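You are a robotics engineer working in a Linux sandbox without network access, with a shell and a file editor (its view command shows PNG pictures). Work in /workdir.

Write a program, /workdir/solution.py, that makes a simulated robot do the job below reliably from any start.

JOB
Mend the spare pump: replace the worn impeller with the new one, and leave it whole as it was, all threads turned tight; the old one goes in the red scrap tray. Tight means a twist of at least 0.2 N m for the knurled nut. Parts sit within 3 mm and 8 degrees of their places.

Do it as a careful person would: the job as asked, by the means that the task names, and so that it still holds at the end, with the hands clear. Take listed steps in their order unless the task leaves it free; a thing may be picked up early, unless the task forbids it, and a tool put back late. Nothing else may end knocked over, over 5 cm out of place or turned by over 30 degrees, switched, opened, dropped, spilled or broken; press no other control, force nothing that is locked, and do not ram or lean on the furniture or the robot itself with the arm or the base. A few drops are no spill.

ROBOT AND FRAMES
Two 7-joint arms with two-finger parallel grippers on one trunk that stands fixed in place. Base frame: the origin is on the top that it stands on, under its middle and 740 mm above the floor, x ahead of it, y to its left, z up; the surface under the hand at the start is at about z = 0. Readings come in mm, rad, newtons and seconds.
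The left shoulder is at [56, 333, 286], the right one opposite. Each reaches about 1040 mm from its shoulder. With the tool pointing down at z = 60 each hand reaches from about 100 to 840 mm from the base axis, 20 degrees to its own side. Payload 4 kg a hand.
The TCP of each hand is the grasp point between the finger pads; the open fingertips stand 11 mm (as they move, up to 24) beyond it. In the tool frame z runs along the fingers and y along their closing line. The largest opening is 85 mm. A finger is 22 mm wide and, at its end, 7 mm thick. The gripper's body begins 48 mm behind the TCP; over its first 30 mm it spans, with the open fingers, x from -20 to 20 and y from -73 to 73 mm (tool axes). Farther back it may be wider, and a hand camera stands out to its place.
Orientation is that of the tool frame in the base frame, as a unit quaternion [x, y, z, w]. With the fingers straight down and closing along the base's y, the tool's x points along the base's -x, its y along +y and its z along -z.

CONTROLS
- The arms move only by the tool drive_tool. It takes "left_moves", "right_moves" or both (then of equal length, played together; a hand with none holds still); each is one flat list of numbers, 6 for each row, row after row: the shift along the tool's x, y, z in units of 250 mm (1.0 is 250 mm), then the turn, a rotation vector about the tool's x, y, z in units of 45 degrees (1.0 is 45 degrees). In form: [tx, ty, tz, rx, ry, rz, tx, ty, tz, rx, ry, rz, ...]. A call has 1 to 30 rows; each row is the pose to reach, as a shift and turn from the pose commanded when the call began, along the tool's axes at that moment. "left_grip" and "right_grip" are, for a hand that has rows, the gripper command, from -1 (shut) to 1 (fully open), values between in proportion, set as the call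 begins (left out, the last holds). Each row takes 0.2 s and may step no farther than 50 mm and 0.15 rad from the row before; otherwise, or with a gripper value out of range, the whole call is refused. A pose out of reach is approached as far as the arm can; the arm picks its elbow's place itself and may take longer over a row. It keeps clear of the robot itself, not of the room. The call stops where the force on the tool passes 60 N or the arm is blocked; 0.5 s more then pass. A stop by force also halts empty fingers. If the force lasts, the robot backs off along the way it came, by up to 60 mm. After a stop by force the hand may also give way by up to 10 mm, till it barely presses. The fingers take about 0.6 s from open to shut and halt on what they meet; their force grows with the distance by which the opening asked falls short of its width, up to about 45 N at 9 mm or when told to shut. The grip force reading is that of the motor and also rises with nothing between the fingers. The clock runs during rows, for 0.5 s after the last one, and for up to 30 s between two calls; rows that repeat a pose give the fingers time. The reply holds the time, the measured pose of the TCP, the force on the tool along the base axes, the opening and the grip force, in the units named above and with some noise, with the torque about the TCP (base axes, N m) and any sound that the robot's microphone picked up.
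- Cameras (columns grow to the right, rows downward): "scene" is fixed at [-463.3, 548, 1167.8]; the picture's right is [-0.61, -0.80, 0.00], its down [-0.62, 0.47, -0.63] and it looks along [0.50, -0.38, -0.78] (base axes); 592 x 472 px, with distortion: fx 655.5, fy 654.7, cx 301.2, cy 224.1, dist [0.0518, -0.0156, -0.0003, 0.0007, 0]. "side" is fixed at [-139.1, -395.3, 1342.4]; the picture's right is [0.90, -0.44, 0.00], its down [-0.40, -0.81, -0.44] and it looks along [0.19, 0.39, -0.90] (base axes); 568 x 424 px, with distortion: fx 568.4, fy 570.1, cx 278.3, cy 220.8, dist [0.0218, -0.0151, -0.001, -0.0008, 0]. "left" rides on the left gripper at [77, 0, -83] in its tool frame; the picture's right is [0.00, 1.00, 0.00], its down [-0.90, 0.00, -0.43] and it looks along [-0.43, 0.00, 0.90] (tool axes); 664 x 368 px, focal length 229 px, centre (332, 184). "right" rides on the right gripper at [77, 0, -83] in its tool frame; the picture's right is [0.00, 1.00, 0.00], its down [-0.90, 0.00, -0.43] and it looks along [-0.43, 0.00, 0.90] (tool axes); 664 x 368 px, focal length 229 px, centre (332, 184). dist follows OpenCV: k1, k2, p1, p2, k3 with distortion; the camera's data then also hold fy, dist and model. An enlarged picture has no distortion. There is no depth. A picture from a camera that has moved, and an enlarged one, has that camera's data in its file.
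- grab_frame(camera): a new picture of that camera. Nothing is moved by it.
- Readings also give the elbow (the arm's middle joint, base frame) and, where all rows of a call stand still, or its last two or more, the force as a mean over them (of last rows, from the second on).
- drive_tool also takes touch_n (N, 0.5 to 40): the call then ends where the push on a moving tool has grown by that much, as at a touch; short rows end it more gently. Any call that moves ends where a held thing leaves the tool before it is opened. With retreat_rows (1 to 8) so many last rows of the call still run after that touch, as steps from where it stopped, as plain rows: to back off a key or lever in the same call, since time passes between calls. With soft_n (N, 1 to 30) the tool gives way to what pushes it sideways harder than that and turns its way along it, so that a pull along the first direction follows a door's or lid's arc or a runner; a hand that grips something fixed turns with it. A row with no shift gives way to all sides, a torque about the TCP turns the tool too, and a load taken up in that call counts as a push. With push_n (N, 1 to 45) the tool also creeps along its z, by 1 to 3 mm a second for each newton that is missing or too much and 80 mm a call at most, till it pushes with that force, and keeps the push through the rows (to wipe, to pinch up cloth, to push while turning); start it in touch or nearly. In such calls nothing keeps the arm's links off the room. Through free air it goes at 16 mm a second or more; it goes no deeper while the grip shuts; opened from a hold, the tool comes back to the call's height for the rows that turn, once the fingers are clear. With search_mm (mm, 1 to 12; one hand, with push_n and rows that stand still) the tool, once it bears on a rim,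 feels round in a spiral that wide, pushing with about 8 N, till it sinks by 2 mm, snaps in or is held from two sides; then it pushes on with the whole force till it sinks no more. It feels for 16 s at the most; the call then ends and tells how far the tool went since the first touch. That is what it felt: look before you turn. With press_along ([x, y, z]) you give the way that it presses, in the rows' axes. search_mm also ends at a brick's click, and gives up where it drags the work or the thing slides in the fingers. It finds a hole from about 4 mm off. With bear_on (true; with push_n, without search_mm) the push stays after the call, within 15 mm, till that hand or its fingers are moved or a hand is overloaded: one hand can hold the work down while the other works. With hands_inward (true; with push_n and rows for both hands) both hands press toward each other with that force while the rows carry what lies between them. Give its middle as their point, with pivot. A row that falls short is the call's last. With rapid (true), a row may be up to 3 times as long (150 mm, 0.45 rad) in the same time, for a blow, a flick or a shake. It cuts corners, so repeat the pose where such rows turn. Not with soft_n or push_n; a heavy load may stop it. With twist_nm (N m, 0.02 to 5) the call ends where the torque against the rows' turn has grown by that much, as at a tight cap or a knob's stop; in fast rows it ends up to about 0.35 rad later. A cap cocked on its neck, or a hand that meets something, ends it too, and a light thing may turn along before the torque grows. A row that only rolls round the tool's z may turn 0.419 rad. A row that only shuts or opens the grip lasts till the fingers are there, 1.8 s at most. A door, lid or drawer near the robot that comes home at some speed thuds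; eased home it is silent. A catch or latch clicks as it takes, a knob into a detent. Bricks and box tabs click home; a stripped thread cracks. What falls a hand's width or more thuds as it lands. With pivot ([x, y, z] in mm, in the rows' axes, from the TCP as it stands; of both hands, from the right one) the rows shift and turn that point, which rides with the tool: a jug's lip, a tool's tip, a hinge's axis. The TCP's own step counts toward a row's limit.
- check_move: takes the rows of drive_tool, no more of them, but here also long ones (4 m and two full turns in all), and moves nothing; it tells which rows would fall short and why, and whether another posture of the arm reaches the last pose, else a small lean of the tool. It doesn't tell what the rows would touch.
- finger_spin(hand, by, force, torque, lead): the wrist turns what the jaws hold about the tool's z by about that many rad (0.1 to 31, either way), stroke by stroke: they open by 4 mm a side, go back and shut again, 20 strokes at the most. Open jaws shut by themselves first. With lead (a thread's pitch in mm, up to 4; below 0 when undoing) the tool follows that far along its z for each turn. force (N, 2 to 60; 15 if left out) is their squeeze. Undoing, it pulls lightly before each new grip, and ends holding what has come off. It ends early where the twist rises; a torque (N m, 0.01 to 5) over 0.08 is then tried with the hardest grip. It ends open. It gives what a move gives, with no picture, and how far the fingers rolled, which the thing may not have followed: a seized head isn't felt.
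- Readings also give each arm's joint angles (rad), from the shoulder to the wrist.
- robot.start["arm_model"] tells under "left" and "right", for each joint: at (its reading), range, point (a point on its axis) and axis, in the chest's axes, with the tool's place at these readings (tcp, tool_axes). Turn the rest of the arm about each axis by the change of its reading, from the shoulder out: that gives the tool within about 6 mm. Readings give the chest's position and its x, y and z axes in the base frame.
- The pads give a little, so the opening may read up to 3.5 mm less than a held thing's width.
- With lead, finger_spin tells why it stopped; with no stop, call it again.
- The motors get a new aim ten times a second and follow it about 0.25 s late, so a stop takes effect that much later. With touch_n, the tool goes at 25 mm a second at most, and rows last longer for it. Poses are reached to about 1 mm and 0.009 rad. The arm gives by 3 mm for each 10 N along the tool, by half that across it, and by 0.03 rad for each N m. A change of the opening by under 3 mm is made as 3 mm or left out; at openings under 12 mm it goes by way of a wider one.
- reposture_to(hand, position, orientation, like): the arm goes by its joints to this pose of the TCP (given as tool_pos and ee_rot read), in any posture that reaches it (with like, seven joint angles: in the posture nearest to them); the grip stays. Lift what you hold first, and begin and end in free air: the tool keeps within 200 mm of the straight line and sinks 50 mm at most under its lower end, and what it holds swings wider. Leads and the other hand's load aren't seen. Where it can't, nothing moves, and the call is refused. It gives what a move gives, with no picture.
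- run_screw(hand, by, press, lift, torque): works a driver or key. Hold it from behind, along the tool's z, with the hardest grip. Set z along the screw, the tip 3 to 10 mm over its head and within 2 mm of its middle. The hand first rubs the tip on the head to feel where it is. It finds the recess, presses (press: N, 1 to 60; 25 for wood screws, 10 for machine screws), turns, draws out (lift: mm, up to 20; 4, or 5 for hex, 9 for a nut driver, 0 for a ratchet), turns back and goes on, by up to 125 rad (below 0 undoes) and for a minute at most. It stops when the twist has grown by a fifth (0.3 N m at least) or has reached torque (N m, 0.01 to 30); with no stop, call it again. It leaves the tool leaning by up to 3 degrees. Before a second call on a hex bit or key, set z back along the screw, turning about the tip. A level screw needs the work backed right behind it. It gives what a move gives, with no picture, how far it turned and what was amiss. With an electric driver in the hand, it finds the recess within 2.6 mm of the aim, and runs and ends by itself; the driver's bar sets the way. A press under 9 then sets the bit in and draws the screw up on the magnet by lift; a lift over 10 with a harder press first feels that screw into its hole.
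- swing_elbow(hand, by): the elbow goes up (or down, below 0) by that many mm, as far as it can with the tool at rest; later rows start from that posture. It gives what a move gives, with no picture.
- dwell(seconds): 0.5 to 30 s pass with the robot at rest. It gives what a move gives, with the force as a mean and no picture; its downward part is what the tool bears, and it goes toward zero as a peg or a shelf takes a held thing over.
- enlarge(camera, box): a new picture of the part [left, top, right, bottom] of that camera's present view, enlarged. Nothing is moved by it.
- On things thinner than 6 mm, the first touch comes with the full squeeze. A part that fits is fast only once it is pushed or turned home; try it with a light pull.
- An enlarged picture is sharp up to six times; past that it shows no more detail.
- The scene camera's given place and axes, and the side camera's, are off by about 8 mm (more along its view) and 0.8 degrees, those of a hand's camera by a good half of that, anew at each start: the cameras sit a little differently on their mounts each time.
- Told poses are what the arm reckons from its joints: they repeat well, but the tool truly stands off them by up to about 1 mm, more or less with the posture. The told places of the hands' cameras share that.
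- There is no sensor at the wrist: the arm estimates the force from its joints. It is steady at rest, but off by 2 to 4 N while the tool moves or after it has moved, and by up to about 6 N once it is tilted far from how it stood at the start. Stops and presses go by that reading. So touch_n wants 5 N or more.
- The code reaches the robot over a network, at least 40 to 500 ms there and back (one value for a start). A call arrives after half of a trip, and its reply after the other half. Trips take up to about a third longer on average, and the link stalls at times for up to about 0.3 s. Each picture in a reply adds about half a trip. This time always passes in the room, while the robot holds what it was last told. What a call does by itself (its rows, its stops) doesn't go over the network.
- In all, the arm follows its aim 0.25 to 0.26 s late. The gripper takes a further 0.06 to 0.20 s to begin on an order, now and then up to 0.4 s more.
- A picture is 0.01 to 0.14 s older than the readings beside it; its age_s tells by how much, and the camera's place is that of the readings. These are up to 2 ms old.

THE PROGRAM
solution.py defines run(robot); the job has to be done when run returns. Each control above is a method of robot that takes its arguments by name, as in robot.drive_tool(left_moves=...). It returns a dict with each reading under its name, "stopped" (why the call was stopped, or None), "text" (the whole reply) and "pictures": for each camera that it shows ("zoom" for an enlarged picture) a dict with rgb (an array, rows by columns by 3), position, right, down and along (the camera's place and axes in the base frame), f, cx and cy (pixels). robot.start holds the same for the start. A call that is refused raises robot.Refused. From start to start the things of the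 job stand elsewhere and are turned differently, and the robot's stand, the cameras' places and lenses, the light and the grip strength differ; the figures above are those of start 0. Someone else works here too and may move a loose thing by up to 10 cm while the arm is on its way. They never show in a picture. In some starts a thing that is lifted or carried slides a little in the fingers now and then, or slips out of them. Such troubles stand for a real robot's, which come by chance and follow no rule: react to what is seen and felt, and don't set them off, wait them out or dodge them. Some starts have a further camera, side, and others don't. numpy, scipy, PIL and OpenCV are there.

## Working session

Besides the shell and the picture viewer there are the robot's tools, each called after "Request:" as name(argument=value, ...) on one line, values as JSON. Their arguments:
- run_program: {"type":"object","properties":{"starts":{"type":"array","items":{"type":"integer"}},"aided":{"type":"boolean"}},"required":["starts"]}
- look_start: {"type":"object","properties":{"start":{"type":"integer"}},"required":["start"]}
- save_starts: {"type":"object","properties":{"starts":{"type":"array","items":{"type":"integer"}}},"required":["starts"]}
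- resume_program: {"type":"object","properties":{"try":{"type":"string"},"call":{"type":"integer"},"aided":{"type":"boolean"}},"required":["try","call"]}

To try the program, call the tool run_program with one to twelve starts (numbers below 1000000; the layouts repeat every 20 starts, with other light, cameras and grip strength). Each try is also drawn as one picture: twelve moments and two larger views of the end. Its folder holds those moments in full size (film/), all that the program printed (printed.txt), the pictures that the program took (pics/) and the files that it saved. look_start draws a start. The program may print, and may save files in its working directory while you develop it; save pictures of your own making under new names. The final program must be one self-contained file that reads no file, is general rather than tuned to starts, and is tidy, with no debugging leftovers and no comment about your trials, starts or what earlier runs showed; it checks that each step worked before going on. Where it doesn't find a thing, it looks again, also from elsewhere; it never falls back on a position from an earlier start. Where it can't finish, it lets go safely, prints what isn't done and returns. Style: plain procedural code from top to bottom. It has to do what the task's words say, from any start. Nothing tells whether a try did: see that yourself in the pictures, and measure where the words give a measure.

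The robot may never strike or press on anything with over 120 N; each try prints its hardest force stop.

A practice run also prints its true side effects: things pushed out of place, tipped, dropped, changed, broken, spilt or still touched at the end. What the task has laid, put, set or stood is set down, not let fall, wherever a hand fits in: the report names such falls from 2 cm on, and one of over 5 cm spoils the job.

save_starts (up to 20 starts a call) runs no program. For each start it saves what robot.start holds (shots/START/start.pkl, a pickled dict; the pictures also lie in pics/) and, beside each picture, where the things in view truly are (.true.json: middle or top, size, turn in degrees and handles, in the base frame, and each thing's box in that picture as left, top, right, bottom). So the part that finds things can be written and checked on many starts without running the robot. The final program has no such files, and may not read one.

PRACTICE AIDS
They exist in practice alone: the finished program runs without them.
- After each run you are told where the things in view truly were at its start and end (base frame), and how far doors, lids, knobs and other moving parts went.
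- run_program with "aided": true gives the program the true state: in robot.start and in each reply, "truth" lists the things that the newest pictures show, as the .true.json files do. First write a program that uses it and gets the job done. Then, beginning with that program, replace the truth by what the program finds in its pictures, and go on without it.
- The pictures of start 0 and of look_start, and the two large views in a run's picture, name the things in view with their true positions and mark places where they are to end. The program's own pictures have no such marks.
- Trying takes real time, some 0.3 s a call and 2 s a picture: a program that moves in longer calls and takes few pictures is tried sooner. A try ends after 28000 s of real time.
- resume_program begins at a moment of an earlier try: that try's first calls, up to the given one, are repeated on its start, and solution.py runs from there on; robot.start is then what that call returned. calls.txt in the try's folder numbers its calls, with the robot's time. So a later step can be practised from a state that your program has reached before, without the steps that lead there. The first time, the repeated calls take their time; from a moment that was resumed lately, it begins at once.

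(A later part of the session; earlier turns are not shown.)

```bash
cd /workdir; wc -l dev/core.py solution.py; ls dev | head -100; cp dev/core.py dev/core_v13.py
```

```text
  1498 dev/core.py
  1629 solution.py
  3127 total
L
base.py
brief.py
col.pkl
core.py
core_v1.py
core_v10.py
core_v11.py
core_v12.py
core_v2.py
core_v3.py
core_v4.py
core_v5.py
core_v6.py
core_v7.py
core_v8.py
core_v9.py
drops.py
dump.py
ed.py
edit1.py
edit2.py
edit3.py
edit4.py
edit5.py
edit6.py
edit7.py
edit8.py
edit9.py
hooks.py
kin.py
mk.sh
mounts.pkl
replay.py
scores.pkl
sheet.py
showmap.py
showmap2.py
slide3.pkl
solution_018.py
strokes.py
t_203.py
t_att.py
t_att2.py
t_best.py
t_brass.py
t_cal.py
t_col.py
t_col2.py
t_col3.py
t_dbg.py
t_falls.py
t_find.py
t_home.py
t_insp.py
t_lane.py
t_map.py
t_motor.py
t_nutgeo.py
t_rect.py
t_refit.py
t_score.py
t_score2.py
t_score3.py
t_slide.py
t_slide2.py
t_slide3.py
t_tilts.py
t_top.py
t_vane.py
t_way.py
tab.py
twists.py
vis.py
x_318.py
x_c192.py
x_caught.py
x_corner.py
x_drop.py
x_load.py
x_many.py
x_r160.py
x_rec.py
x_stud.py
x_survey.py
x_survey2.py
x_tight.py
x_tip.py
x_tip1.py
```

```bash
cd /workdir; sed -n 1,520p dev/core.py
```

```text
"""Mend the spare pump: open it, swap the worn impeller for the new one, close it, tighten the nuts.

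All things are found with the hand cameras, by fitting their edges to enlarged pictures.
Lengths are in mm and angles in rad. A pose is [x, y, z of the thing's underside, yaw].
"""
from contextlib import suppress
from functools import cache
from itertools import product
from operator import itemgetter
from types import SimpleNamespace as Record

import cv2
import numpy as np
from scipy.ndimage import binary_dilation, binary_opening, distance_transform_edt, label
from scipy.optimize import least_squares
from scipy.spatial.transform import Rotation

UPPER_ARM, FOREARM, WRIST_TO_TCP, SHOULDER_Z = 420.8, 314.3, 309.5, 285.8
FINGERTIP = 24.0        # how far the nearly shut fingers reach beyond the TCP
CARRY_Z = 138.0         # TCP height at which a held part clears the pump
HIGH_Z = 345.0          # TCP height at which it clears everything on the bench
LEANS = (0.0, -0.17, 0.17, -0.35, 0.35)
STUD_RADIUS, STUD_ANGLES = 54.0, np.radians([60, 180, 300])
PITCH = 1.0
THREAD = 6.0            # a nut's travel from the thread's start to its seat
TIGHT = 0.25            # N m; the job asks for 0.2
TIP_LEAN = -0.2         # of the hand that grips a tipped part
LOW_LEAN = 0.9          # of the hand that reaches into a corner
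LEAST_LEAN, MOST_LEAN = -0.65, 1.28     # at which the camera and the wrist still clear the bench
LANES = np.arange(16) * np.pi / 8       # the yaws that a leaning hand chooses from
TRAY_FLOOR = 4.0
GOOD_FIT = 0.35         # edge agreement that confirms a thing at its expected place
SURE_FIT = 0.55         # and that tells it from other things anywhere
SIZE_BIAS = 1.4         # a held part's size makes it seem this much nearer than it is
NO_MATCH = (0.0, None, None)
FAR_LIMIT = 320.0       # beyond this, from the pump along its motor, the bench's back wall is near
CELL = 4.0              # of the bench map
# Colours: the least and the most lightness, redness and yellowness against the bench top.
GREY = (-1.2, -0.25, -0.38), (-0.4, -0.12, -0.2)
WHITE = (0.15, -0.25, -0.35), (0.8, -0.08, -0.12)
BROWN = (-1.2, -0.06, -0.14), (-0.5, 0.1, 0.05)
BRASS = (-1.3, -0.15, 0.2), (0.4, 0.3, 1.0)
FIRST_STATIONS = [(330, 220), (330, -220), (250, 0), (230, 380), (230, -380)]


class Trouble(Exception):
    """A step can't be done."""


class Barred(Trouble):
    """The hand has no room at a place."""


class Lost(Trouble):
    """A part has slipped out of the fingers or is not where it should be."""


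# ---------------------------------------------------------------- geometry

def wrap(angle, period=2 * np.pi):
    return (angle + period / 2) % period - period / 2


def spun(yaw):
    return Rotation.from_euler('z', yaw).as_matrix()


def heading(angle):
    return np.array([np.cos(angle), np.sin(angle)])


def apart(points, point):
    """Level distance."""
    return np.linalg.norm(np.asarray(points)[..., :2] - np.asarray(point)[:2], axis=-1)


def grid(centre, n, step, z):
    line = np.arange(-n, n + 1) * step
    x, y = np.meshgrid(line + centre[0], line + centre[1], indexing='ij')
    return np.dstack([x, y, np.full(x.shape, z)])


def placed(edges, pose):
    """Edge points are rows of a position and a level normal."""
    turn = spun(pose[3])
    return np.c_[edges[:, :3] @ turn.T + pose[:3], edges[:, 3:] @ turn.T]


def relative(points, pose):
    """Points in the axes of a pose."""
    return (np.asarray(points)[..., :2] - pose[:2]) @ spun(pose[3])[:2, :2]


def ring(radius, z, n, centre=(0, 0)):
    normal = heading(np.linspace(0, 2 * np.pi, n, endpoint=False)).T
    return np.c_[centre + radius * normal, np.full(n, z), normal, np.zeros(n)]


def square(half, z, n):
    side = np.array([[half, t * half, z, 1, 0, 0] for t in np.linspace(-0.75, 0.75, n)])
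    return np.vstack([placed(side, [0, 0, 0, k * np.pi / 2]) for k in range(4)])


def at_studs(radius, z, n):
    return np.vstack([ring(radius, z, n, STUD_RADIUS * heading(a)) for a in STUD_ANGLES])


def stud_pose(pump, k):
    return np.array([*(pump[:2] + STUD_RADIUS * heading(pump[3] + STUD_ANGLES[k])), NUT.seat, 0])


# Shapes. edges: the sharp ones, as seen from above; solid: its cylinders (radius, from, to), the
# widest first; period: the turn after which it looks the same (0 if round); marks: the radius of
# the edges that show its turn; step: of the search; hold: TCP height over its underside when
# gripped; seat and entry: its underside's height at home in the pump, and just clear of it;
# tilts: at which it may come to rest after a fall.
NUT = Record(edges=np.vstack([ring(13, 14.4, 44), ring(3.2, 15, 40)]),
             solid=[(12.7, 5.5, 15), (6.6, 0, 5.5)], bore=3.2, radius=13, height=15,
             tilt=0, tilts=(0, 0.73, np.pi / 2, np.pi),
             period=0, marks=0, step=0.4, hold=27, width=25.7, opening=38, seat=56, entry=71)
COVER = Record(edges=np.vstack([ring(46, 8, 60), ring(13.6, 36, 40), ring(17.6, 36, 20),
                                at_studs(11.5, 8, 16), at_studs(3.6, 8, 16)]),
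               solid=[(46, 0, 8), (17.6, 8, 36)], bore=13.6, radius=66, height=36,
               tilt=0, tilts=(0, 0.2, 0.4, 0.6, 0.8, 1.0),
               period=2 * np.pi / 3, marks=54, step=1.0, hold=38, width=34.8, opening=52, seat=48, entry=72)
PLATE = Record(edges=np.vstack([ring(34, 2, 60), ring(9.1, 18, 40), ring(12.7, 18, 16)]),
               solid=[(34, 0, 2), (12.7, 2, 18)], bore=9.1, radius=34, height=18,
               tilt=0, tilts=(0, 0.2, 0.4, 0.6, 1.4, 2.7, np.pi),
               period=0, marks=0, step=0.7, hold=29, width=25.6, opening=42, seat=44, entry=62)
IMPELLER = Record(edges=np.vstack([ring(27, 2, 44), ring(7.5, 25.5, 20), square(3.9, 26, 10)]),
                  solid=[(27, 0, 2), (7.8, 2, 26)], bore=4.4, radius=27, height=26,
                  tilt=0, tilts=(0, 0.2, 0.4, 0.6, 1.4, 1.85, 2.3, 2.45, np.pi),
                  period=np.pi / 2, marks=5, step=0.5, hold=37.5, width=15.8, opening=32, seat=32, entry=52)
PUMP = Record(edges=np.vstack([ring(46, 56, 30), ring(13.6, 84, 20), at_studs(12.7, 70.5, 20)]),
              radius=67, height=84, period=2 * np.pi / 3, marks=54, step=1.5,
              middle=(60, 0), half_size=(130, 68))
TRAY = Record(radius=96, middle=(0, 0), half_size=(75, 60))
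MAP = grid((400, 0), 210, CELL, 0.0)[80:340]


def tipped(shape, tilt):
    """The shape tipped toward its x, with the point to grip over its pose: its neck or, if that
    is underneath, its rim. Its edges depend on the view."""
    by_rim = shape is not NUT and tilt > 1
    grasp, width = (1, 2 * shape.radius) if by_rim else (shape.height - 6, shape.width)
    turn = Rotation.from_euler('y', tilt).as_matrix()
    ends = np.vstack([ring(r, z - grasp, 24)[:, :3] for r, *span in shape.solid for z in span]) @ turn.T
    lift = -ends[:, 2].min()
    changes = dict(edges=None, tilt=tilt, turn=turn, origin=[0, 0, lift] - grasp * turn[:, 2],
                   radius=apart(ends, (0, 0)).max(), height=np.ptp(ends[:, 2]), hold=max(lift, 8) + 17,
                   width=width, opening=shape.opening - shape.width + width, step=max(shape.step, 0.9),
                   period=0 if abs(np.sin(tilt)) < 0.01 else 2 * np.pi, marks=9)
    return Record(**{**vars(shape), **changes})


# ---------------------------------------------------------------- arm motion

def make_arm(robot, name):
    """p and R are the commanded pose of the TCP; mount corrects the camera's told place."""
    picture = robot.start['pictures'][name]
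    foot = np.array(robot.start['arm_model'][name]['point'][0][:2])
    arm = Record(robot=robot, name=name, reply=robot.start, foot=foot, side=np.sign(foot[1]),
                 yaw=0.0, lean=0.0, parked=False, load=None, offset=None,
                 mount=np.zeros(6), pump=None, wood=None)
    resync(arm)
    arm.lens = Record(at=(picture['position'] - arm.p) @ arm.R, axes=arm.R.T @ camera_axes(picture),
                      f=picture['f'], centre=np.array([picture['cx'], picture['cy']]),
                      size=np.array(picture['rgb'].shape[1::-1]))
    return arm


def reading(arm, key):
    return np.array(arm.reply[f'{arm.name}_{key}'], float)


def measured(arm):
    return reading(arm, 'tool_pos'), Rotation.from_quat(reading(arm, 'ee_rot')).as_matrix()


def measured_yaw(arm):
    across = measured(arm)[1][:, 1]
    return arm.yaw + wrap(np.arctan2(-across[0], across[1]) - arm.yaw)


def resync(arm):
    arm.p, arm.R = measured(arm)
    arm.yaw = measured_yaw(arm)


def tool_axes(yaw, lean=0.0):
    """Fingers down, the camera on the side of -heading(yaw), leaning about the closing line."""
    return spun(yaw) @ Rotation.from_euler('y', lean).as_matrix() @ np.diag([-1.0, 1.0, -1.0])


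def bearing(arm, p):
    return np.arctan2(p[1] - arm.foot[1], p[0] - arm.foot[0])


def easy_yaw(arm, p):
    """The yaw with the wrist in the middle of its range."""
    return bearing(arm, p) + np.pi


def reach_limits(z, lean=0.0):
    """Least and greatest distance of the TCP from the arm's foot."""
    up = z + WRIST_TO_TCP * np.cos(lean) - SHOULDER_Z
    return np.sqrt(np.maximum(np.array([252.0, 718.0]) ** 2 - up ** 2, 0)) + WRIST_TO_TCP * np.sin(lean)


def reaches(arm, points, z, lean=0.0):
    distance = apart(points, arm.foot)
    return (distance > max(reach_limits(z, lean)[0], 120)) & (distance < reach_limits(max(z, CARRY_Z), lean)[1])


def hop(arm, p, yaw, lean=0.0):
    """Go by the joints to a pose, with the elbow straight up. High up, where a roundabout way
    does no harm, a refused move is asked for again."""
    out = apart(p, arm.foot) - WRIST_TO_TCP * np.sin(lean)
    up = p[2] + WRIST_TO_TCP * np.cos(lean) - SHOULDER_Z
    elbow = np.arccos(np.clip((out ** 2 + up ** 2 - UPPER_ARM ** 2 - FOREARM ** 2) / (2 * UPPER_ARM * FOREARM), -1, 1))
    shoulder = np.arctan2(out, up) - np.arctan2(FOREARM * np.sin(elbow), UPPER_ARM + FOREARM * np.cos(elbow))
    like = [-arm.side * bearing(arm, p), shoulder, 0, elbow, 0, np.pi - shoulder - elbow - lean,
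            -arm.side * wrap(yaw - easy_yaw(arm, p))]
    p, R = np.array(p[:3], float), tool_axes(yaw, lean)
    for _ in range(4 if min(p[2], arm.p[2]) > HIGH_Z - 5 else 1):
        with suppress(arm.robot.Refused):
            arm.reply = arm.robot.reposture_to(hand=arm.name, position=p.tolist(), like=np.array(like).tolist(),
                                               orientation=Rotation.from_matrix(R).as_quat().tolist())
            break
    else:
        raise Barred(f'the {arm.name} arm has no way to go')
    arm.p, arm.R, arm.yaw, arm.lean, arm.parked = p, R, yaw, lean, False
    if arm.reply['stopped']:
        resync(arm)
        check_load(arm)
        raise Trouble(f'the {arm.name} arm was stopped: {arm.reply["stopped"]}')


def in_reach(arm, p, z):
    """The point nearest to p at this height that the upright hand can go to."""
    least, most = reach_limits(z)
    distance = np.clip(apart(p, arm.foot), max(least + 5, 180), most)
    return np.array([*(arm.foot + distance * heading(bearing(arm, p))), z])


def way_points(arm, start, end, n):
    """The (position, yaw) pairs that divide the straight way between two such pairs into n parts."""
    turns = np.linspace(*[wrap(yaw - easy_yaw(arm, p)) for p, yaw in (start, end)], n + 1)
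    points = [in_reach(arm, p, p[2]) for p in np.linspace(start[0], end[0], n + 1)]
    return [(p, easy_yaw(arm, p) + turn) for p, turn in zip(points, turns)][1:-1]


def glide(arm, p, yaw, lean):
    """Go to a pose in short hops, since a long one would swing out in an arc."""
    hops = int(abs(bearing(arm, p) - bearing(arm, arm.p)) / 0.6) + 1
    for stop in way_points(arm, (arm.p, arm.yaw), (p, yaw), hops) + [(p, yaw)]:
        hop(arm, *stop, lean)


def rows(shift, turn, n):
    return (np.arange(1, n + 1)[:, None] / n * np.r_[shift / 250, turn / (np.pi / 4)]).ravel().tolist()


def can_move(arm, shift, turn=0.0):
    """Whether a shift (base axes) and a turn of the yaw are in reach."""
    moves = rows(np.array(shift) @ arm.R, np.array([0, 0, -turn]), 5)
    return 'every row is in reach' in arm.robot.check_move(**{f'{arm.name}_moves': moves})['text']


def drive(arm, shift, turn, n, **options):
    """Shift and turn in the tool's axes, in n rows. False if the move ended early."""
    arm.reply = arm.robot.drive_tool(**{f'{arm.name}_moves': rows(shift, turn, n)}, **options)
    arm.p, arm.R = arm.p + arm.R @ shift, arm.R @ Rotation.from_rotvec(turn).as_matrix()
    done = not arm.reply['stopped'] and not any('out of reach' in key for key in arm.reply)
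    if not done or 'push_n' in options or np.linalg.norm(measured(arm)[0] - arm.p) > 3:
        resync(arm)
    check_load(arm)
    return done


def go(arm, p, yaw=None, step=45.0, **options):
    """Move along a straight line."""
    arm.yaw = arm.yaw if yaw is None else arm.yaw + wrap(yaw - arm.yaw)
    shift = (np.array(p[:3]) - arm.p) @ arm.R
    turn = Rotation.from_matrix(arm.R.T @ tool_axes(arm.yaw, arm.lean)).as_rotvec()
    n = max(min(np.linalg.norm(shift) / step, 29), np.linalg.norm(turn) / 0.14)
    return drive(arm, shift, turn, int(n) + 1, **options)


def go_to_height(arm, z, **options):
    return go(arm, [*arm.p[:2], z], **options)


def settle(arm, p, within=0.4):
    """Move till the measured position is p, or something is touched."""
    for _ in range(4):
        miss = measured(arm)[0] - p[:3]
        if np.hypot(*miss[:2]) < within and abs(miss[2]) < 1.2:
            return
        arm.p = measured(arm)[0]
        if not go(arm, p, touch_n=10):
            return


def roll(arm, yaw, rise=0.0, **options):
    """Turn the upright tool to this yaw; returns how far it went."""
    start, turn = arm.yaw, yaw - arm.yaw
    arm.yaw += turn / 2
    if drive(arm, np.array([0, 0, -rise]), np.array([0, 0, -turn]), int(abs(turn) / 0.4) + 1, **options):
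        arm.yaw = yaw
    return arm.yaw - start


def set_fingers(arm, width):
    arm.load = None
    drive(arm, np.zeros(3), np.zeros(3), 1, **{f'{arm.name}_grip': min(width / 42.5 - 1, 1.0)})


def holds(arm, part):
    """A tipped part may have been gripped askew, at any width."""
    width = reading(arm, 'grip_width')
    return width > 5 if part.shape.tilt else abs(width - part.shape.width) < 3


def check_load(arm):
    part = arm.load
    if part and (not holds(arm, part) or 'left the' in (arm.reply['stopped'] or '')):
        arm.load = None
        part.pose = load_pose(arm) * [1, 1, 0, 1]
        raise Lost(f'the {part.name} slipped out of the fingers')


# ---------------------------------------------------------------- pictures

def camera_axes(picture):
    return np.array([picture['right'], picture['down'], picture['along']], float).T


def mounted(view, mount):
    at, axes = view.told
    view.at, view.axes = at + axes @ mount[:3], axes @ Rotation.from_rotvec(mount[3:]).as_matrix()
    return view


def project(view, points):
    local = (points - view.at) @ view.axes
    return view.centre + view.f * local[..., :2] / np.maximum(local[..., 2:], 1.0)


def on_level(view, pixel, z):
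    ray = view.axes @ np.r_[(pixel - view.centre) / view.f, 1]
    return view.at + ray * (z - view.at[2]) / ray[2]


def sample(view, image, points):
    pixels = (project(view, points) - 0.5).astype(np.float32)
    return cv2.remap(image, pixels[..., 0], pixels[..., 1], cv2.INTER_LINEAR, borderMode=cv2.BORDER_REPLICATE)


def pixel_size(view, point):
    return np.linalg.norm(point[:3] - view.at) / view.f


def look(arm, pose=None, radius=0.0, height=0.0):
    """A picture of the hand's camera, enlarged to an upright cylinder at the pose."""
    p, R = measured(arm)
    lens, half, middle = arm.lens, arm.lens.size / 2, arm.lens.size / 2
    if pose is not None:
        camera = mounted(Record(told=(p + R @ lens.at, R @ lens.axes), f=lens.f, centre=lens.centre), arm.mount)
        outline = placed(np.vstack([ring(radius, 0, 24), ring(radius, height, 24)]), pose)
        pixels = project(camera, outline[:, :3]).clip(0, lens.size)
        half = half * np.clip((np.ptp(pixels, axis=0) / lens.size).max(), 1 / 6, 1)
        middle = np.clip((pixels.min(0) + pixels.max(0)) / 2, half, lens.size - half)
    box = np.r_[middle - half, middle + half].round().astype(int).tolist()
    picture = arm.robot.enlarge(camera=arm.name, box=box)['pictures']['zoom']
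    return make_view(picture, arm.mount, (p, R), reading(arm, 'grip_width'))


def make_view(picture, mount, tool, opening):
    view = Record(rgb=picture['rgb'], f=picture['f'], centre=np.array([picture['cx'], picture['cy']]),
                  told=(np.array(picture['position'], float), camera_axes(picture)), tool=tool, opening=opening)
    view.tone = cv2.GaussianBlur(np.sqrt(view.rgb.astype(np.float32) + 6), (0, 0), 0.9)
    return mounted(view, mount)


def visible(view, points):
    """Which points are in the picture and not behind a finger."""
    pixels = project(view, points)
    seen = ((pixels > 2) & (pixels < np.array(view.rgb.shape[1::-1]) - 2)).all(-1)
    p, R = view.tool
    eye, ray = (view.at - p) @ R, (points - view.at) @ R
    for x in (11, 0, -11):
        at = eye + ray * np.clip((eye[0] - x) / np.maximum(-ray[..., :1], 1e-3), 0, 1)
        back, out = FINGERTIP + 1 - at[..., 2], np.abs(at[..., 1]) - view.opening / 2
        seen &= ~((np.abs(at[..., 0]) < 12) & (back > 0) & (out > -1) & (out < 9 + 0.6 * back))
    return seen


def outline(view, shape, pose):
    """The shape's edges. Of a tipped one, those rims and flanks of its solid that the view shows."""
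    if shape.edges is not None:
        return shape.edges
    eye = ((view.at - pose[:3]) @ spun(pose[3]) - shape.origin) @ shape.turn
    top = max(high for _, _, high in shape.solid)
    circles = [(r, z) for r, *span in shape.solid for z in span] + [(shape.bore, 0), (shape.bore, top)]
    rims = np.vstack([ring(r, z, int(np.clip(4 * r, 30, 70))) for r, z in circles])
    aside = heading(np.arctan2(eye[1], eye[0]) + np.pi / 2)
    flanks = [[*(side * r * aside), z] for r, low, high in shape.solid for side in (-1, 1)
              for z in np.arange(low + 1, high, 1.5)]
    points = np.vstack([rims[:, :3], flanks])
    tangents = np.vstack([np.cross([0, 0, 1], rims[:, 3:]), np.tile([0, 0, 1], (len(flanks), 1))])
    rays = (eye - points) / np.linalg.norm(eye)
    probes = points + np.geomspace(0.7, 40, 14)[:, None, None] * rays
    hidden = np.any([(apart(probes, (0, 0)) < r - 0.1) & (probes[..., 2] > low + 0.1) & (probes[..., 2] < high - 0.1)
                     for r, low, high in shape.solid], axis=(0, 1))
    normals = np.cross(tangents, rays) @ shape.turn.T * [1, 1, 0]
    size = np.linalg.norm(normals, axis=1, keepdims=True)
    return np.c_[points @ shape.turn.T + shape.origin, normals / (size + 1e-9)][~hidden & (size[:, 0] > 0.35)]


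def edge_field(view, points, step):
    """Edges on a level grid: complex numbers up to size 1, at twice the angle of the normal."""
    blur = 0.6 * step / pixel_size(view, points.mean((0, 1)))
    top = sample(view, cv2.GaussianBlur(view.tone, (0, 0), blur), points)
    slope = (cv2.Scharr(top, -1, 0, 1) + 1j * cv2.Scharr(top, -1, 1, 0)) / 32
    field = (slope * slope).mean(2)
    return (field / (np.abs(field) + 0.015) * visible(view, points)).astype(np.complex64)


def search(views, shapes, guess, reach, turn=np.pi, heights=(0,), count=1):
    """Where, within reach and turn of the guess and at these heights over it, the edges of the
    shapes match best. Gives (shape, pose) pairs, the likeliest first, and the step of the search."""
    step = max(shapes[0].step, pixel_size(views[0], guess), reach / 150)
    n, margin = int(reach / step) + 1, int(max(shape.radius for shape in shapes) / step) + 2

    @cache
    def field(k, layer):
        return edge_field(views[k], grid(guess, n + margin, step, guess[2] + layer * step), step)

    matches = []
    for shape, height in product(shapes, heights):
        span = min(turn, shape.period / 2)
        yaws = guess[3] + np.linspace(-span, span, 2 * int(np.ceil(span * shape.marks / step / 1.3)) + 1)
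        scores = np.zeros((len(yaws), 2 * n + 1, 2 * n + 1), np.float32)
        for (score, yaw), (k, view) in product(zip(scores, yaws), enumerate(views)):
            edges = placed(outline(view, shape, [*guess[:3], yaw]), [0, 0, height, yaw])
            cells = np.round(edges[:, :3] / step).astype(int) + [margin, margin, 0]
            normals = ((edges[:, 3] - 1j * edges[:, 4]) ** 2 / len(edges)).astype(np.complex64)
            for (i, j, layer), normal in zip(cells, normals):
                score += (field(k, layer)[i:i + 2 * n + 1, j:j + 2 * n + 1] * normal).real
        best, places = scores.max(0), grid(guess, n, step, guess[2] + height)
        for _ in range(count):
            i, j = np.unravel_index(best.argmax(), best.shape)
            matches.append((best[i, j], shape, np.array([*places[i, j], yaws[scores[:, i, j].argmax()]])))
            best[apart(places, places[i, j]) < shape.radius] = -np.inf
    return [match[1:] for match in sorted(matches, key=lambda match: -match[0])], step


def refine(view, shape, start, step, free_height=False):
    """Pull the pose onto the nearest edges."""
    pose, pixel, model = start, pixel_size(view, start), outline(view, shape, start)
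    stiffness = np.array([0.01, 0.01, 0.05 if free_height else 100, 0.1 if shape.period else 1000])
    for window in (1.5 * step + 2 * pixel, step + 2 * pixel, 0.3 + 1.5 * pixel, 0.2 + 1.5 * pixel):
        seen = visible(view, placed(model, pose)[:, :3])
        if seen.mean() < 0.3:
            break
        edges = placed(model[seen], pose)
        offsets = np.linspace(-1.5, 1.5, 41)
        normals = edges[:, None, 3:]
        probes = edges[:, None, :3] + window * offsets[:, None] * normals
        slope = np.linalg.norm(sample(view, view.tone, probes + 0.7 * pixel * normals)
                               - sample(view, view.tone, probes - 0.7 * pixel * normals), axis=2)
        peaks = np.pad(slope[:, 1:-1] * (slope[:, 1:-1] >= np.maximum(slope[:, :-2], slope[:, 2:])), ((0, 0), (1, 1)))
        chosen = np.arange(len(edges)), (np.sqrt(peaks) * np.exp(-offsets ** 2 / 2)).argmax(1)
        weight = peaks[chosen] / (peaks[chosen] + 0.2)
        rays = (probes[chosen] - view.at) / (probes[chosen][:, 2:] - view.at[2])

        def gaps(trial):
            moved = placed(model[seen], trial)
            return ((view.at + rays * (moved[:, 2:3] - view.at[2]) - moved[:, :3]) * moved[:, 3:]).sum(1)

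        pose = least_squares(lambda trial: np.r_[gaps(trial) * weight, (trial - start) * stiffness],
                             pose, loss='cauchy', f_scale=window / 4).x
    return pose


def agreement(view, shape, pose, strict=False):
    """How well the picture's edges run along the shape's: 1 at best, about 0 by chance.
    If strict, edges that run close beside the shape's count against it."""
    edges = placed(outline(view, shape, pose), pose)
    seen = visible(view, edges[:, :3])
    if seen.mean() < 0.3:
        return 0.0
    step = max(shape.step, pixel_size(view, pose))
    tone = cv2.GaussianBlur(view.tone, (0, 0), 0.6 * step / pixel_size(view, pose))
    at, normal = edges[seen, None, :3], step * edges[seen, None, 3:]

    def contrast(points, way):
        return ((sample(view, tone, points + way) - sample(view, tone, points - way)) ** 2).mean((1, 2))

    across, rival = contrast(at, normal), contrast(at, np.cross(normal, [0, 0, 1]))
    if strict:
        rival = rival / 2 + (contrast(at + 2.3 * normal, normal) + contrast(at - 2.3 * normal, normal)) / 4 + 0.015
    return ((across - rival) / (across + rival + 0.016)).mean()


def fit(view, shape, guess, reach, turn=np.pi, free_height=False):
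    matches, step = search([view], [shape], guess, reach, turn)
    pose = refine(view, shape, matches[0][1], step, free_height)
    return pose, agreement(view, shape, pose)


def tint(rgb, wood):
    """Lightness, redness and yellowness against the bench top."""
    ratio = np.log((rgb + 8.0) / (wood + 8.0))
    return ratio.mean(-1), ratio[..., 0] - ratio[..., 1], ratio[..., 1] - ratio[..., 2]


def wood_colour(view):
    """The commonest colour under the camera."""
```

```bash
cd /workdir; sed -n 520,1000p dev/core.py
```

```text
    """The commonest colour under the camera."""
    points = grid(view.tool[0], 50, 5.0, 0.0)
    rgb = sample(view, cv2.blur(view.rgb, (3, 3)), points)[visible(view, points)][::7].astype(float)
    hues = np.c_[tint(rgb, np.zeros(3))[1:]]
    alike = np.linalg.norm(hues[:, None] - hues, axis=2) < 0.07
    return np.median(rgb[alike[alike.sum(1).argmax()]], axis=0)


def tints_at(arm, view, points):
    return np.dstack(tint(sample(view, cv2.blur(view.rgb, (3, 3)), points), arm.wood))


def odd_colour(arm, view, part, shape, pose):
    """From 0, where a match has the part's colour, to 1."""
    radius, low, high = shape.solid[0]
    circle = ring(0.7 * radius, (low + high) / 2, 24)[:, :3] @ shape.turn.T + shape.origin
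    points = circle @ spun(pose[3]).T + pose[:3]
    colour = np.median(tints_at(arm, view, points[None]), axis=(0, 1))
    return min(np.linalg.norm((colour - colour.clip(*part.colour)) / [0.3, 0.06, 0.1]), 1)


def see_tray(arm, view, centre, reach):
    """The pose of the oblong that best covers what is red; dark things may hide a part of it."""
    points = grid(centre, int((reach + TRAY.radius) / CELL), CELL, 18.0)
    light, red, yellow = tint(sample(view, view.rgb, points), arm.wood)
    votes = np.where((red > 0.2) & (red > yellow), 1.0, -1.0 * (light > -0.6)) * visible(view, points)
    best, pose = 0.4, None
    for yaw in np.arange(0, np.pi, 0.1):
        gap = outside(grid((0, 0), 30, CELL, 0.0), TRAY, np.array([0, 0, 0, yaw]))
        scores = [cv2.filter2D(image, -1, mask / mask.sum(), borderType=cv2.BORDER_CONSTANT)
                  for image, mask in ((votes, gap < 0), (votes.clip(0), (gap > 4) & (gap < 24)))]
        score = scores[0] - scores[1]
        if score.max() > best:
            best, pose = score.max(), np.array([*points[np.unravel_index(score.argmax(), score.shape)][:2], 0, yaw])
    return pose


def measure(arm, shape, guess, reach=6.0, turn=0.25, free_height=False):
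    """The shape's pose from a close picture of the guessed place, or None if it isn't there."""
    view = look(arm, guess, shape.radius + reach, shape.height)
    pose, score = fit(view, shape, guess, reach, turn, free_height)
    return pose if score > GOOD_FIT else None


# ---------------------------------------------------------------- the bench

def outside(points, shape, pose):
    """Level distance from a thing's outline, below zero within it."""
    if shape is not PUMP and shape is not TRAY:
        return apart(points, pose) - shape.radius
    beyond = np.abs(relative(points, pose) - shape.middle) - shape.half_size
    return np.linalg.norm(beyond.clip(0), axis=-1) + beyond.max(-1).clip(None, 0)


def room(job, points, but=(), kept=False):
    """Distance from the known things, and perhaps from the places kept for them."""
    gaps = [outside(points, thing.shape, pose) for thing in job.things if not any(thing is other for other in but)
            for pose in (thing.pose, thing.place if kept else None) if pose is not None]
    return np.min(gaps + [np.full(points.shape[:-1], 1000.0)], axis=0)


def near_wall(job, points):
    return job.pump.pose is not None and relative(points, job.pump.pose)[..., 0] > FAR_LIMIT


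def robot_room(job, points):
    """Distance from the arms' feet and the post between them."""
    return np.min([apart(points, foot) for foot in [(0, 0)] + [arm.foot for arm in job.arms]], axis=0) - 55


def update_map(job, arm, view):
    """Note where the bench top is bare; right under the hand the new picture alone counts."""
    top = sample(view, cv2.GaussianBlur(view.rgb.astype(np.float32), (0, 0), 0.8), MAP)
    light, red, yellow = tint(top, arm.wood)
    slope = np.sqrt(sum(cv2.Scharr(np.log(top + 8), -1, i, 1 - i) ** 2 for i in (0, 1)).mean(2)) / 32
    marked = (np.hypot(red / 0.14, yellow / 0.25) > 1) | (slope > 0.08) | (light < -1.2)
    marked = binary_opening(binary_dilation(marked, iterations=1), np.ones((4, 4)))
    seen = visible(view, MAP) & (apart(MAP, view.at) < 600)
    job.bare[seen & (apart(MAP, view.tool[0]) < 150)] = False
    job.checked |= apart(MAP, view.tool[0]) < 80
    job.bare |= seen & ~binary_dilation(marked, iterations=2)
    update_clearance(job)


def update_clearance(job):
    """Whatever is neither bare nor a known thing nor the robot's own ground may be tall."""
    job.bare |= room(job, MAP) < 35
    tall = binary_opening(~job.bare & (MAP[..., 0] > 130), np.ones((4, 4)))
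    job.clearance = distance_transform_edt(~tall) * CELL


def clearance(job, points):
    cells = np.round((np.asarray(points)[..., :2] - MAP[0, 0, :2]) / CELL).astype(int)
    cells = cells.clip(0, np.array(job.clearance.shape) - 1)
    return job.clearance[cells[..., 0], cells[..., 1]]


def hand_room(job, p, yaw):
    """How far the gripper and its camera stay from tall things."""
    return min(clearance(job, p) - 75, clearance(job, p[:2] - 77 * heading(yaw)) - 35)


def direct_way(job, arm, goal):
    """The stops on a way to a (position, yaw) that passes all tall things by, or None.
    To keep a held part low, the way may have a bend."""
    def clear(*leg):
        return all(hand_room(job, p, yaw) >= least for p, yaw in way_points(arm, *leg, 30) if p[2] < HIGH_Z - 20)

    start, middle = (arm.p, arm.yaw), (arm.p + goal[0]) / 2
    least = max(min([5] + [hand_room(job, *end) - 8 for end in (start, goal) if end[0][2] < HIGH_Z - 20]), -30)
    if clear(start, goal):
        return [goal]
    bends = [in_reach(arm, p, middle[2]) for p in grid(middle, 5, 35, 0).reshape(-1, 3) if arm.load]
    for p, turn in product(sorted(bends, key=lambda p: apart(p, arm.p) + apart(p, goal[0])), (0, 1.3, -1.3, 2.2, -2.2)):
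        bend = (p, easy_yaw(arm, p) + turn)
        if robot_room(job, p) > 100 and hand_room(job, *bend) >= 5 and clear(start, bend) and clear(bend, goal):
            return [bend, goal]
    return None


def travel(job, arm, p, yaw=None, lean=0.0):
    """Go to a pose at carrying height or above, past or over whatever is in the way."""
    goal = np.array(p), easy_yaw(arm, p) if yaw is None else yaw
    if near_wall(job, p):
        raise Barred('the place is too near the wall')
    for other in job.arms:
        if other is not arm and not other.parked:
            park(other)
    if arm.p[2] < CARRY_Z - 5:
        go_to_height(arm, CARRY_Z)
    stops = direct_way(job, arm, goal)
    if stops is None:
        go_high(arm)
        stops = [(in_reach(arm, p, HIGH_Z), goal[1]), goal] if p[2] < HIGH_Z - 5 else [goal]
    for stop in stops:
        glide(arm, *stop, lean)


def go_high(arm):
    """Rise above everything; where the robot itself is in the way, a little nearer to the arm's foot."""
    if arm.p[2] >= HIGH_Z - 5:
        return
    for share in (1.0, 0.9, 0.8):
        p = arm.foot + share * (arm.p[:2] - arm.foot)
        with suppress(Barred):
            return hop(arm, in_reach(arm, p, HIGH_Z), arm.yaw, arm.lean)
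    raise Barred(f'the {arm.name} hand cannot rise')


def park(arm):
    """Put the hand high up at its own side."""
    if arm.p[2] < CARRY_Z - 5:
        go_to_height(arm, CARRY_Z)
    go_high(arm)
    for angle in (bearing(arm, arm.p), arm.side * np.pi / 3):
        hop(arm, [*(arm.foot + 210 * heading(angle)), 470], angle + np.pi)
    arm.parked = True


def overview(job, arm, p, yaw=None):
    """Look down on a place from high up."""
    travel(job, arm, in_reach(arm, p, HIGH_Z), yaw)
    view = look(arm)
    if arm.wood is None:
        arm.wood = wood_colour(view)
    update_map(job, arm, view)
    return view


def recognise(job, arm, thing, view, centre, reach):
    """Try the likeliest places in a wide picture, each with a close one."""
    shape = thing.shape
    if thing is job.tray:
        pose = see_tray(arm, view, centre, reach)
        thing.pose = thing.pose if pose is None else pose
        return pose is not None
    yaw = 0.0 if thing.pose is None else thing.pose[3]
    matches = search([view], [shape], np.array([*centre[:2], 0, yaw]), reach, count=12)[0]
    guesses = [guess for _, guess in matches
               if room(job, guess, but=[thing, job.tray]) > 0 and not near_wall(job, guess)]
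    for guess in guesses[:3]:
        close = look(arm, guess, shape.radius + 20, shape.height)
        pose, score = fit(close, shape, guess, 20, free_height=arm.pump is None)
        if score < SURE_FIT or abs(pose[2]) > 25:
            continue
        if thing is job.pump or odd_colour(arm, close, thing, tipped(shape, 0), pose) < 0.5:
            thing.pose = np.array([*pose[:2], 0, pose[3]])
            if thing is job.pump:
                face_motor(arm, view, thing.pose)
            update_clearance(job)
            return True
    return False


def face_motor(arm, view, pose):
    """Of the pump's three alike-looking turns, take the one that has the blue motor ahead."""
    yaws = pose[3] + PUMP.period * np.arange(3)
    pose[3] = min(yaws, key=lambda yaw: tints_at(arm, view, grid(pose[:2] + 125 * heading(yaw), 8, 2.5, 55)).sum())


def stations(job, thing):
    """Places to look at: a thing's last place, then all over the bench, the nearest first."""
    if job.pump.pose is None:
        return FIRST_STATIONS
    places = [job.pump.pose[:2] + (spun(job.pump.pose[3]) @ [x, y, 0])[:2]
              for x in (100, -120, 300) for y in (240, -240, 0, 480, -480)]
    if thing.pose is None:
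        return places
    return [thing.pose[:2].copy()] + sorted(places, key=lambda place: apart(place, thing.pose))


def find(job, thing):
    """Look for the pump, the tray or the new impeller from above."""
    for turn, p in product((0.0, 2.0), stations(job, thing)):
        arm = min(job.arms, key=lambda a: abs(apart(p, a.foot) - 400) + 150 * a.parked)
        try:
            view = overview(job, arm, p, easy_yaw(arm, p) + turn)
        except Barred:
            continue
        if recognise(job, arm, thing, look(arm, [*p, 0, 0], 170), p, 150) or recognise(job, arm, thing, view, p, 350):
            return
    raise Trouble(f'the {thing.name} is nowhere to be seen')


def is_taken(job, part, shape, pose):
    """Whether a match lies within the pump's casing, or its middle in or under another part.
    It may lie on a wide one."""
    if apart(pose, job.pump.pose) < 25 and pose[2] < shape.seat - 5:
        return True
    return any(radius > shape.bore and apart(pose, other.pose) < radius + 3
               and low - 25 < pose[2] + shape.height / 2 - other.pose[2] < high + (4 if radius > 20 else 15)
               for other in job.parts if other is not part for radius, low, high in other.shape.solid)


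def views_round(job, guess, radius, height, z):
    """Pictures of a place from three sides, with the TCP at the height z. Gives the arm and them."""
    arm = min(job.arms, key=lambda a: abs(apart(guess, a.foot) - 400) + 150 * a.parked + 1000 * (a.pump is None))
    views = []
    for yaw in easy_yaw(arm, guess) + np.array([0, 2.1, -2.1, 1.05, -1.05]):
        p = in_reach(arm, guess[:2] - 50 * heading(yaw), z)
        if len(views) < 3 and (z == HIGH_Z or hand_room(job, p, yaw) > -10):
            with suppress(Barred):
                (overview if z == HIGH_Z else travel)(job, arm, p, yaw)
                views.append(look(arm, guess, radius, height))
    return arm, views


def best_match(job, part, guess, reach, heights, z):
    """The score, attitude and pose that fit the part best round a guess, as seen from three sides."""
    def likeness(match, strict=False):
        oddness = np.median([odd_colour(arm, view, part, *match) for view in views])
        return np.mean([agreement(view, *match, strict) for view in views]) - 0.4 * oddness

    arm, views = views_round(job, guess, 1.15 * reach + part.kind.radius, max(heights) + part.kind.height, z)
    if not views:
        return NO_MATCH
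    shapes = [tipped(part.kind, tilt) for tilt in part.kind.tilts]
    matches, step = search(views, shapes, guess, reach, heights=heights, count=8)
    matches = sorted([match for match in matches if not is_taken(job, part, *match)], key=likeness)[-12:]
    fits = [(shape, np.mean([refine(view, shape, pose, step) for view in views], axis=0)) for shape, pose in matches]
    if not fits:
        return NO_MATCH
    best = max(fits, key=lambda match: likeness(match, strict=True))
    return likeness(best), *best


def inspect(job, part, p, reach, heights):
    """The best match round a place, from high up; if it is any good and the hand has room there,
    from close by, where its attitude shows."""
    far = best_match(job, part, np.array([*p[:2], 0, part.pose[3]]), reach, heights, HIGH_Z)
    if far[0] < 0.2:
        return NO_MATCH
    guess, patches = far[2], label(job.clearance == 0)[0]
    small = np.bincount(patches.ravel())[patches] * CELL ** 2 < 160 ** 2
    job.bare |= small & (apart(MAP, guess) < 200)  # the part itself and other low things
    job.bare |= (apart(MAP, guess) < part.kind.radius + 25) & (far[0] > SURE_FIT)
    update_clearance(job)
    heights = [height for height in range(-4, 5, 2) if guess[2] + height > -1]
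    near = best_match(job, part, np.array([*guess[:3], part.pose[3]]), 10, heights, CARRY_Z + guess[2] / 2)
    return far if near is NO_MATCH and far[0] > SURE_FIT else near


def locate(job, part):
    """Find a part that has fallen or was moved, however it lies, on the bench or on the pump."""
    places = [(p, 125, [0]) for p in stations(job, part)]
    near = apart(part.pose, job.pump.pose) < 200
    places.insert(1 if near else 5, (job.pump.pose, 75, np.arange(4, 73, 4)))
    best = NO_MATCH
    for count, place in enumerate(places):
        best = max(best, inspect(job, part, *place), key=itemgetter(0))
        if best[0] > (SURE_FIT if near and not count else GOOD_FIT + 0.1):
            break
    if best[0] < GOOD_FIT:
        raise Trouble(f'the {part.name} is nowhere to be seen')
    if apart(best[2], part.pose) > 15:
        part.misses = []
    part.shape, part.pose = best[1] if best[1].tilt else part.kind, best[2]
    job.checked[:] = False
    update_clearance(job)


def free_place(job, part, grips, allowed=True):
    """A place on the bench for the part, in reach of all these grips and, unless a held part
    blocks the view, seen from right above to be bare."""
    shape, pump = part.shape, job.pump.pose
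    usable = (apart(MAP, pump) < 600) & (robot_room(job, MAP) > 100) & (MAP[..., 0] > 140) & ~near_wall(job, MAP)
    usable &= allowed
    for arm, lean in grips:
        usable &= reaches(arm, MAP, shape.hold - 15, lean) & (apart(MAP, arm.foot) < 650)
    for _ in range(10):
        gap = room(job, MAP, but=[part], kept=True) - max(shape.radius, 30)
        way = np.min([clearance(job, pump[:3] + share * (MAP - pump[:3])) for share in np.linspace(0.2, 1, 9)], axis=0)
        cost = (apart(MAP, pump) + 3 * np.maximum(120 - job.clearance, 0) + 3 * np.maximum(95 - way, 0)
                + 6 * np.maximum(40 - gap, 0) + sum(np.maximum(300 - apart(MAP, arm.foot), 0) for arm, _ in grips))
        cost[~usable | (gap < 12) | (job.clearance < max(shape.radius + 15, 65))] = np.inf
        best = np.unravel_index(cost.argmin(), cost.shape)
        if np.isinf(cost[best]):
            break
        if job.checked[best] or any(arm.load for arm in job.arms):
            return np.array([*MAP[best], 0])
        try:
            overview(job, grips[0][0], MAP[best])
            job.checked[best] = True
        except Barred:
            usable &= apart(MAP, MAP[best]) > 40
    raise Barred(f'there is no free place for the {part.name}')


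# ---------------------------------------------------------------- finding the work

def survey(job):
    """Park both arms, then find the pump, the tray and the new impeller."""
    for arm in job.arms * 2:
        if not arm.parked:
            set_fingers(arm, 85)
            go(arm, [360, arm.side * np.clip(arm.side * arm.p[1], 150, 450), 400])
            with suppress(Barred):
                park(arm)
    wanted = [job.pump, job.tray, job.new]
    for arm, station in zip(job.arms, FIRST_STATIONS):
        with suppress(Barred):
            view = overview(job, arm, station, np.pi)
            for thing in wanted:
                if thing.pose is None:
                    recognise(job, arm, thing, view, station, 350)
    for thing in wanted:
        if thing.pose is None:
            find(job, thing)


def calibrate(job, arm):
    """Find how the hand's camera sits, and the pump by this arm's reckoning, from the three nuts
    as seen at several turns and heights of the hand."""
    prior = np.array([4, 4, 8, 0.008, 0.008, 0.008]) / 0.15
    state, sights = np.r_[np.zeros(6), job.pump.pose], []

    def misfit(trial):
        gaps = [on_level(mounted(view, trial[:6]), pixel, NUT.seat + NUT.height)[:2] - stud_pose(trial[6:], k)[:2]
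                for view, k, pixel in sights]
        return np.r_[np.ravel(gaps), trial[:6] / prior, trial[8]]

    overview(job, arm, job.pump.pose)
    for stud, z, turn in ((None, 210, 0), (None, 210, 2.1), (None, 210, -2.1), (None, 125, -2.1), (None, 125, 2.1),
                          (0, 125, 0), (1, 125, 0), (2, 125, 0)):
        over = state[6:] if stud is None else stud_pose(state[6:], stud)
        if not reaches(arm, over, z):
            continue
        try:
            hop(arm, [*over[:2], z], easy_yaw(arm, over) + turn)
        except Barred:
            continue
        view = look(arm, np.array([*state[6:8], NUT.seat, 0]), 72 if sights else 95, NUT.height)
        for k in range(3):
            pose, score = fit(view, NUT, stud_pose(state[6:], k), 25 if len(sights) < 6 else 10)
            if score > GOOD_FIT:
                sights.append((view, k, project(view, pose[:3] + [0, 0, NUT.height])))
        state = least_squares(misfit, state, loss='soft_l1', f_scale=0.3, x_scale='jac').x
        arm.mount = state[:6]
    if len(sights) >= 7 and np.percentile(np.abs(misfit(state)), 75) < 0.6:
        arm.pump = state[6:]
    else:
        arm.mount = np.zeros(6)


def locate_work(job):
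    survey(job)
    for arm in job.arms[::-1]:
        with suppress(Barred):
            calibrate(job, arm)
    ready = [arm for arm in job.arms if arm.pump is not None]
    if not ready:
        raise Trouble('the pump could not be measured')
    job.pump.pose = ready[0].pump.copy()
    for part in job.nuts + [job.cover, job.plate, job.worn]:
        part.pose = home(job.pump.pose, part)
    find(job, job.tray)
    for part in [job.cover, job.plate] + job.nuts:
        part.place = free_place(job, part, grips_at(job, part.shape, part.pose, upright=True)[:1])


def home(pump, part):
    """The part's pose in the pump."""
    if part.shape is NUT:
        return stud_pose(pump, part.stud)
    return np.array([*pump[:2], part.shape.seat, pump[3]])


def in_pump(part):
    return part.pose[2] > part.shape.seat - 10


def on_stud(job, part):
    return part.shape is NUT and in_pump(part) and apart(part.pose, home(job.pump.pose, part)) < 7


# ---------------------------------------------------------------- handling parts

def grips_at(job, shape, pose, upright=False):
    """The (arm, lean) pairs that can hold a part at this pose, the handiest first."""
    arms = sorted(job.arms, key=lambda arm: abs(apart(pose, arm.foot) - 400) + 300 * arm.parked)
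    return [(arm, lean) for lean in LEANS[:1 if upright else None] for arm in arms
            if reaches(arm, pose, pose[2] + shape.hold, lean) and (arm.pump is not None or not upright)]


def grip_point(shape, pose, yaw, lean):
    """Where the TCP goes, so that the ends of the pads take the part. Wide open fingers are shorter."""
    lift = shape.hold - 19 + 11 * abs(np.sin(lean))
    return pose[:3] + [0, 0, lift] - (19 if shape.width < 40 else 8) * tool_axes(yaw, lean)[:, 2]


def carry_height(shape, pose):
    return max(CARRY_Z, pose[2] + shape.hold + 45)


def crowding(job, arm, part, pose, yaw):
    """The cost of going down at this yaw: little room for fingers or camera, or a miss there before."""
    across = np.outer([-1, 1], [*heading(yaw + np.pi / 2), 0])
    fingers = pose[:3] + np.vstack([across * (part.shape.opening / 2 + out) for out in (8, 30)])
    camera = pose[:3] - [*(85 * heading(yaw)), 0]
    cost = np.maximum(70 - min(clearance(job, camera), robot_room(job, camera)), 0)
    cost += np.maximum(40 - np.minimum(clearance(job, fingers), robot_room(job, fingers)), 0).sum()
    if pose[2] < 25:
        cost += np.maximum(20 - room(job, fingers, but=[part, job.tray]), 0).sum()
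    if part.shape is not NUT and not arm.load:  # so that it can go back turned as it was
        cost += 100 * (abs(wrap(yaw - pose[3] + job.pump.pose[3] - easy_yaw(arm, job.pump.pose))) > 2.4)
    return cost + 1000 * sum(abs(wrap(yaw - missed, np.pi)) < 0.5 for missed in part.misses)


def handy_yaws(job, arm, part, pose, lean):
    """The yaws at which to grip a part or set it down, the best first."""
    best, turns, weight = easy_yaw(arm, pose), np.arange(-6, 7) * 0.45, 8
    if part.shape.tilt and part.shape.period:
        best, turns, weight = pose[3] + np.pi * (lean < 0), np.arange(-2, 3) * 0.65, 250
    elif lean and not part.shape.tilt:
        turns = [0]
    elif part.shape is COVER and not arm.load:
        turns = wrap(pose[3] + STUD_ANGLES - best)  # the camera then sees two of its three ears
    turns = sorted(turns, key=lambda turn: crowding(job, arm, part, pose, best + turn) + weight * abs(turn))
    return best + np.array(turns)


def hover(job, arm, part, pose, lean=0.0, yaws=None):
    """Go to carrying height over a pose, at the first of the yaws that is in reach."""
    for yaw in handy_yaws(job, arm, part, pose, lean) if yaws is None else yaws:
        if abs(wrap(yaw - easy_yaw(arm, pose))) > 2.9:
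            continue
        p = grip_point(part.shape, pose, yaw, lean)
        with suppress(Barred):
            travel(job, arm, [*p[:2], carry_height(part.shape, pose)], yaw, lean)
            if can_move(arm, p - arm.p):
                return True
    return False


def grip(job, arm, part, lean, yaws=None):
    """Look at the part, go down, shut the fingers on it and, unless it is a nut on its stud,
    lift it a little. False if it was not where it should be or doesn't come free."""
    shape = part.shape
    if not hover(job, arm, part, part.pose, lean, yaws):
        raise Barred(f'the {arm.name} hand has no way to the {part.name}')
    set_fingers(arm, shape.opening)
```

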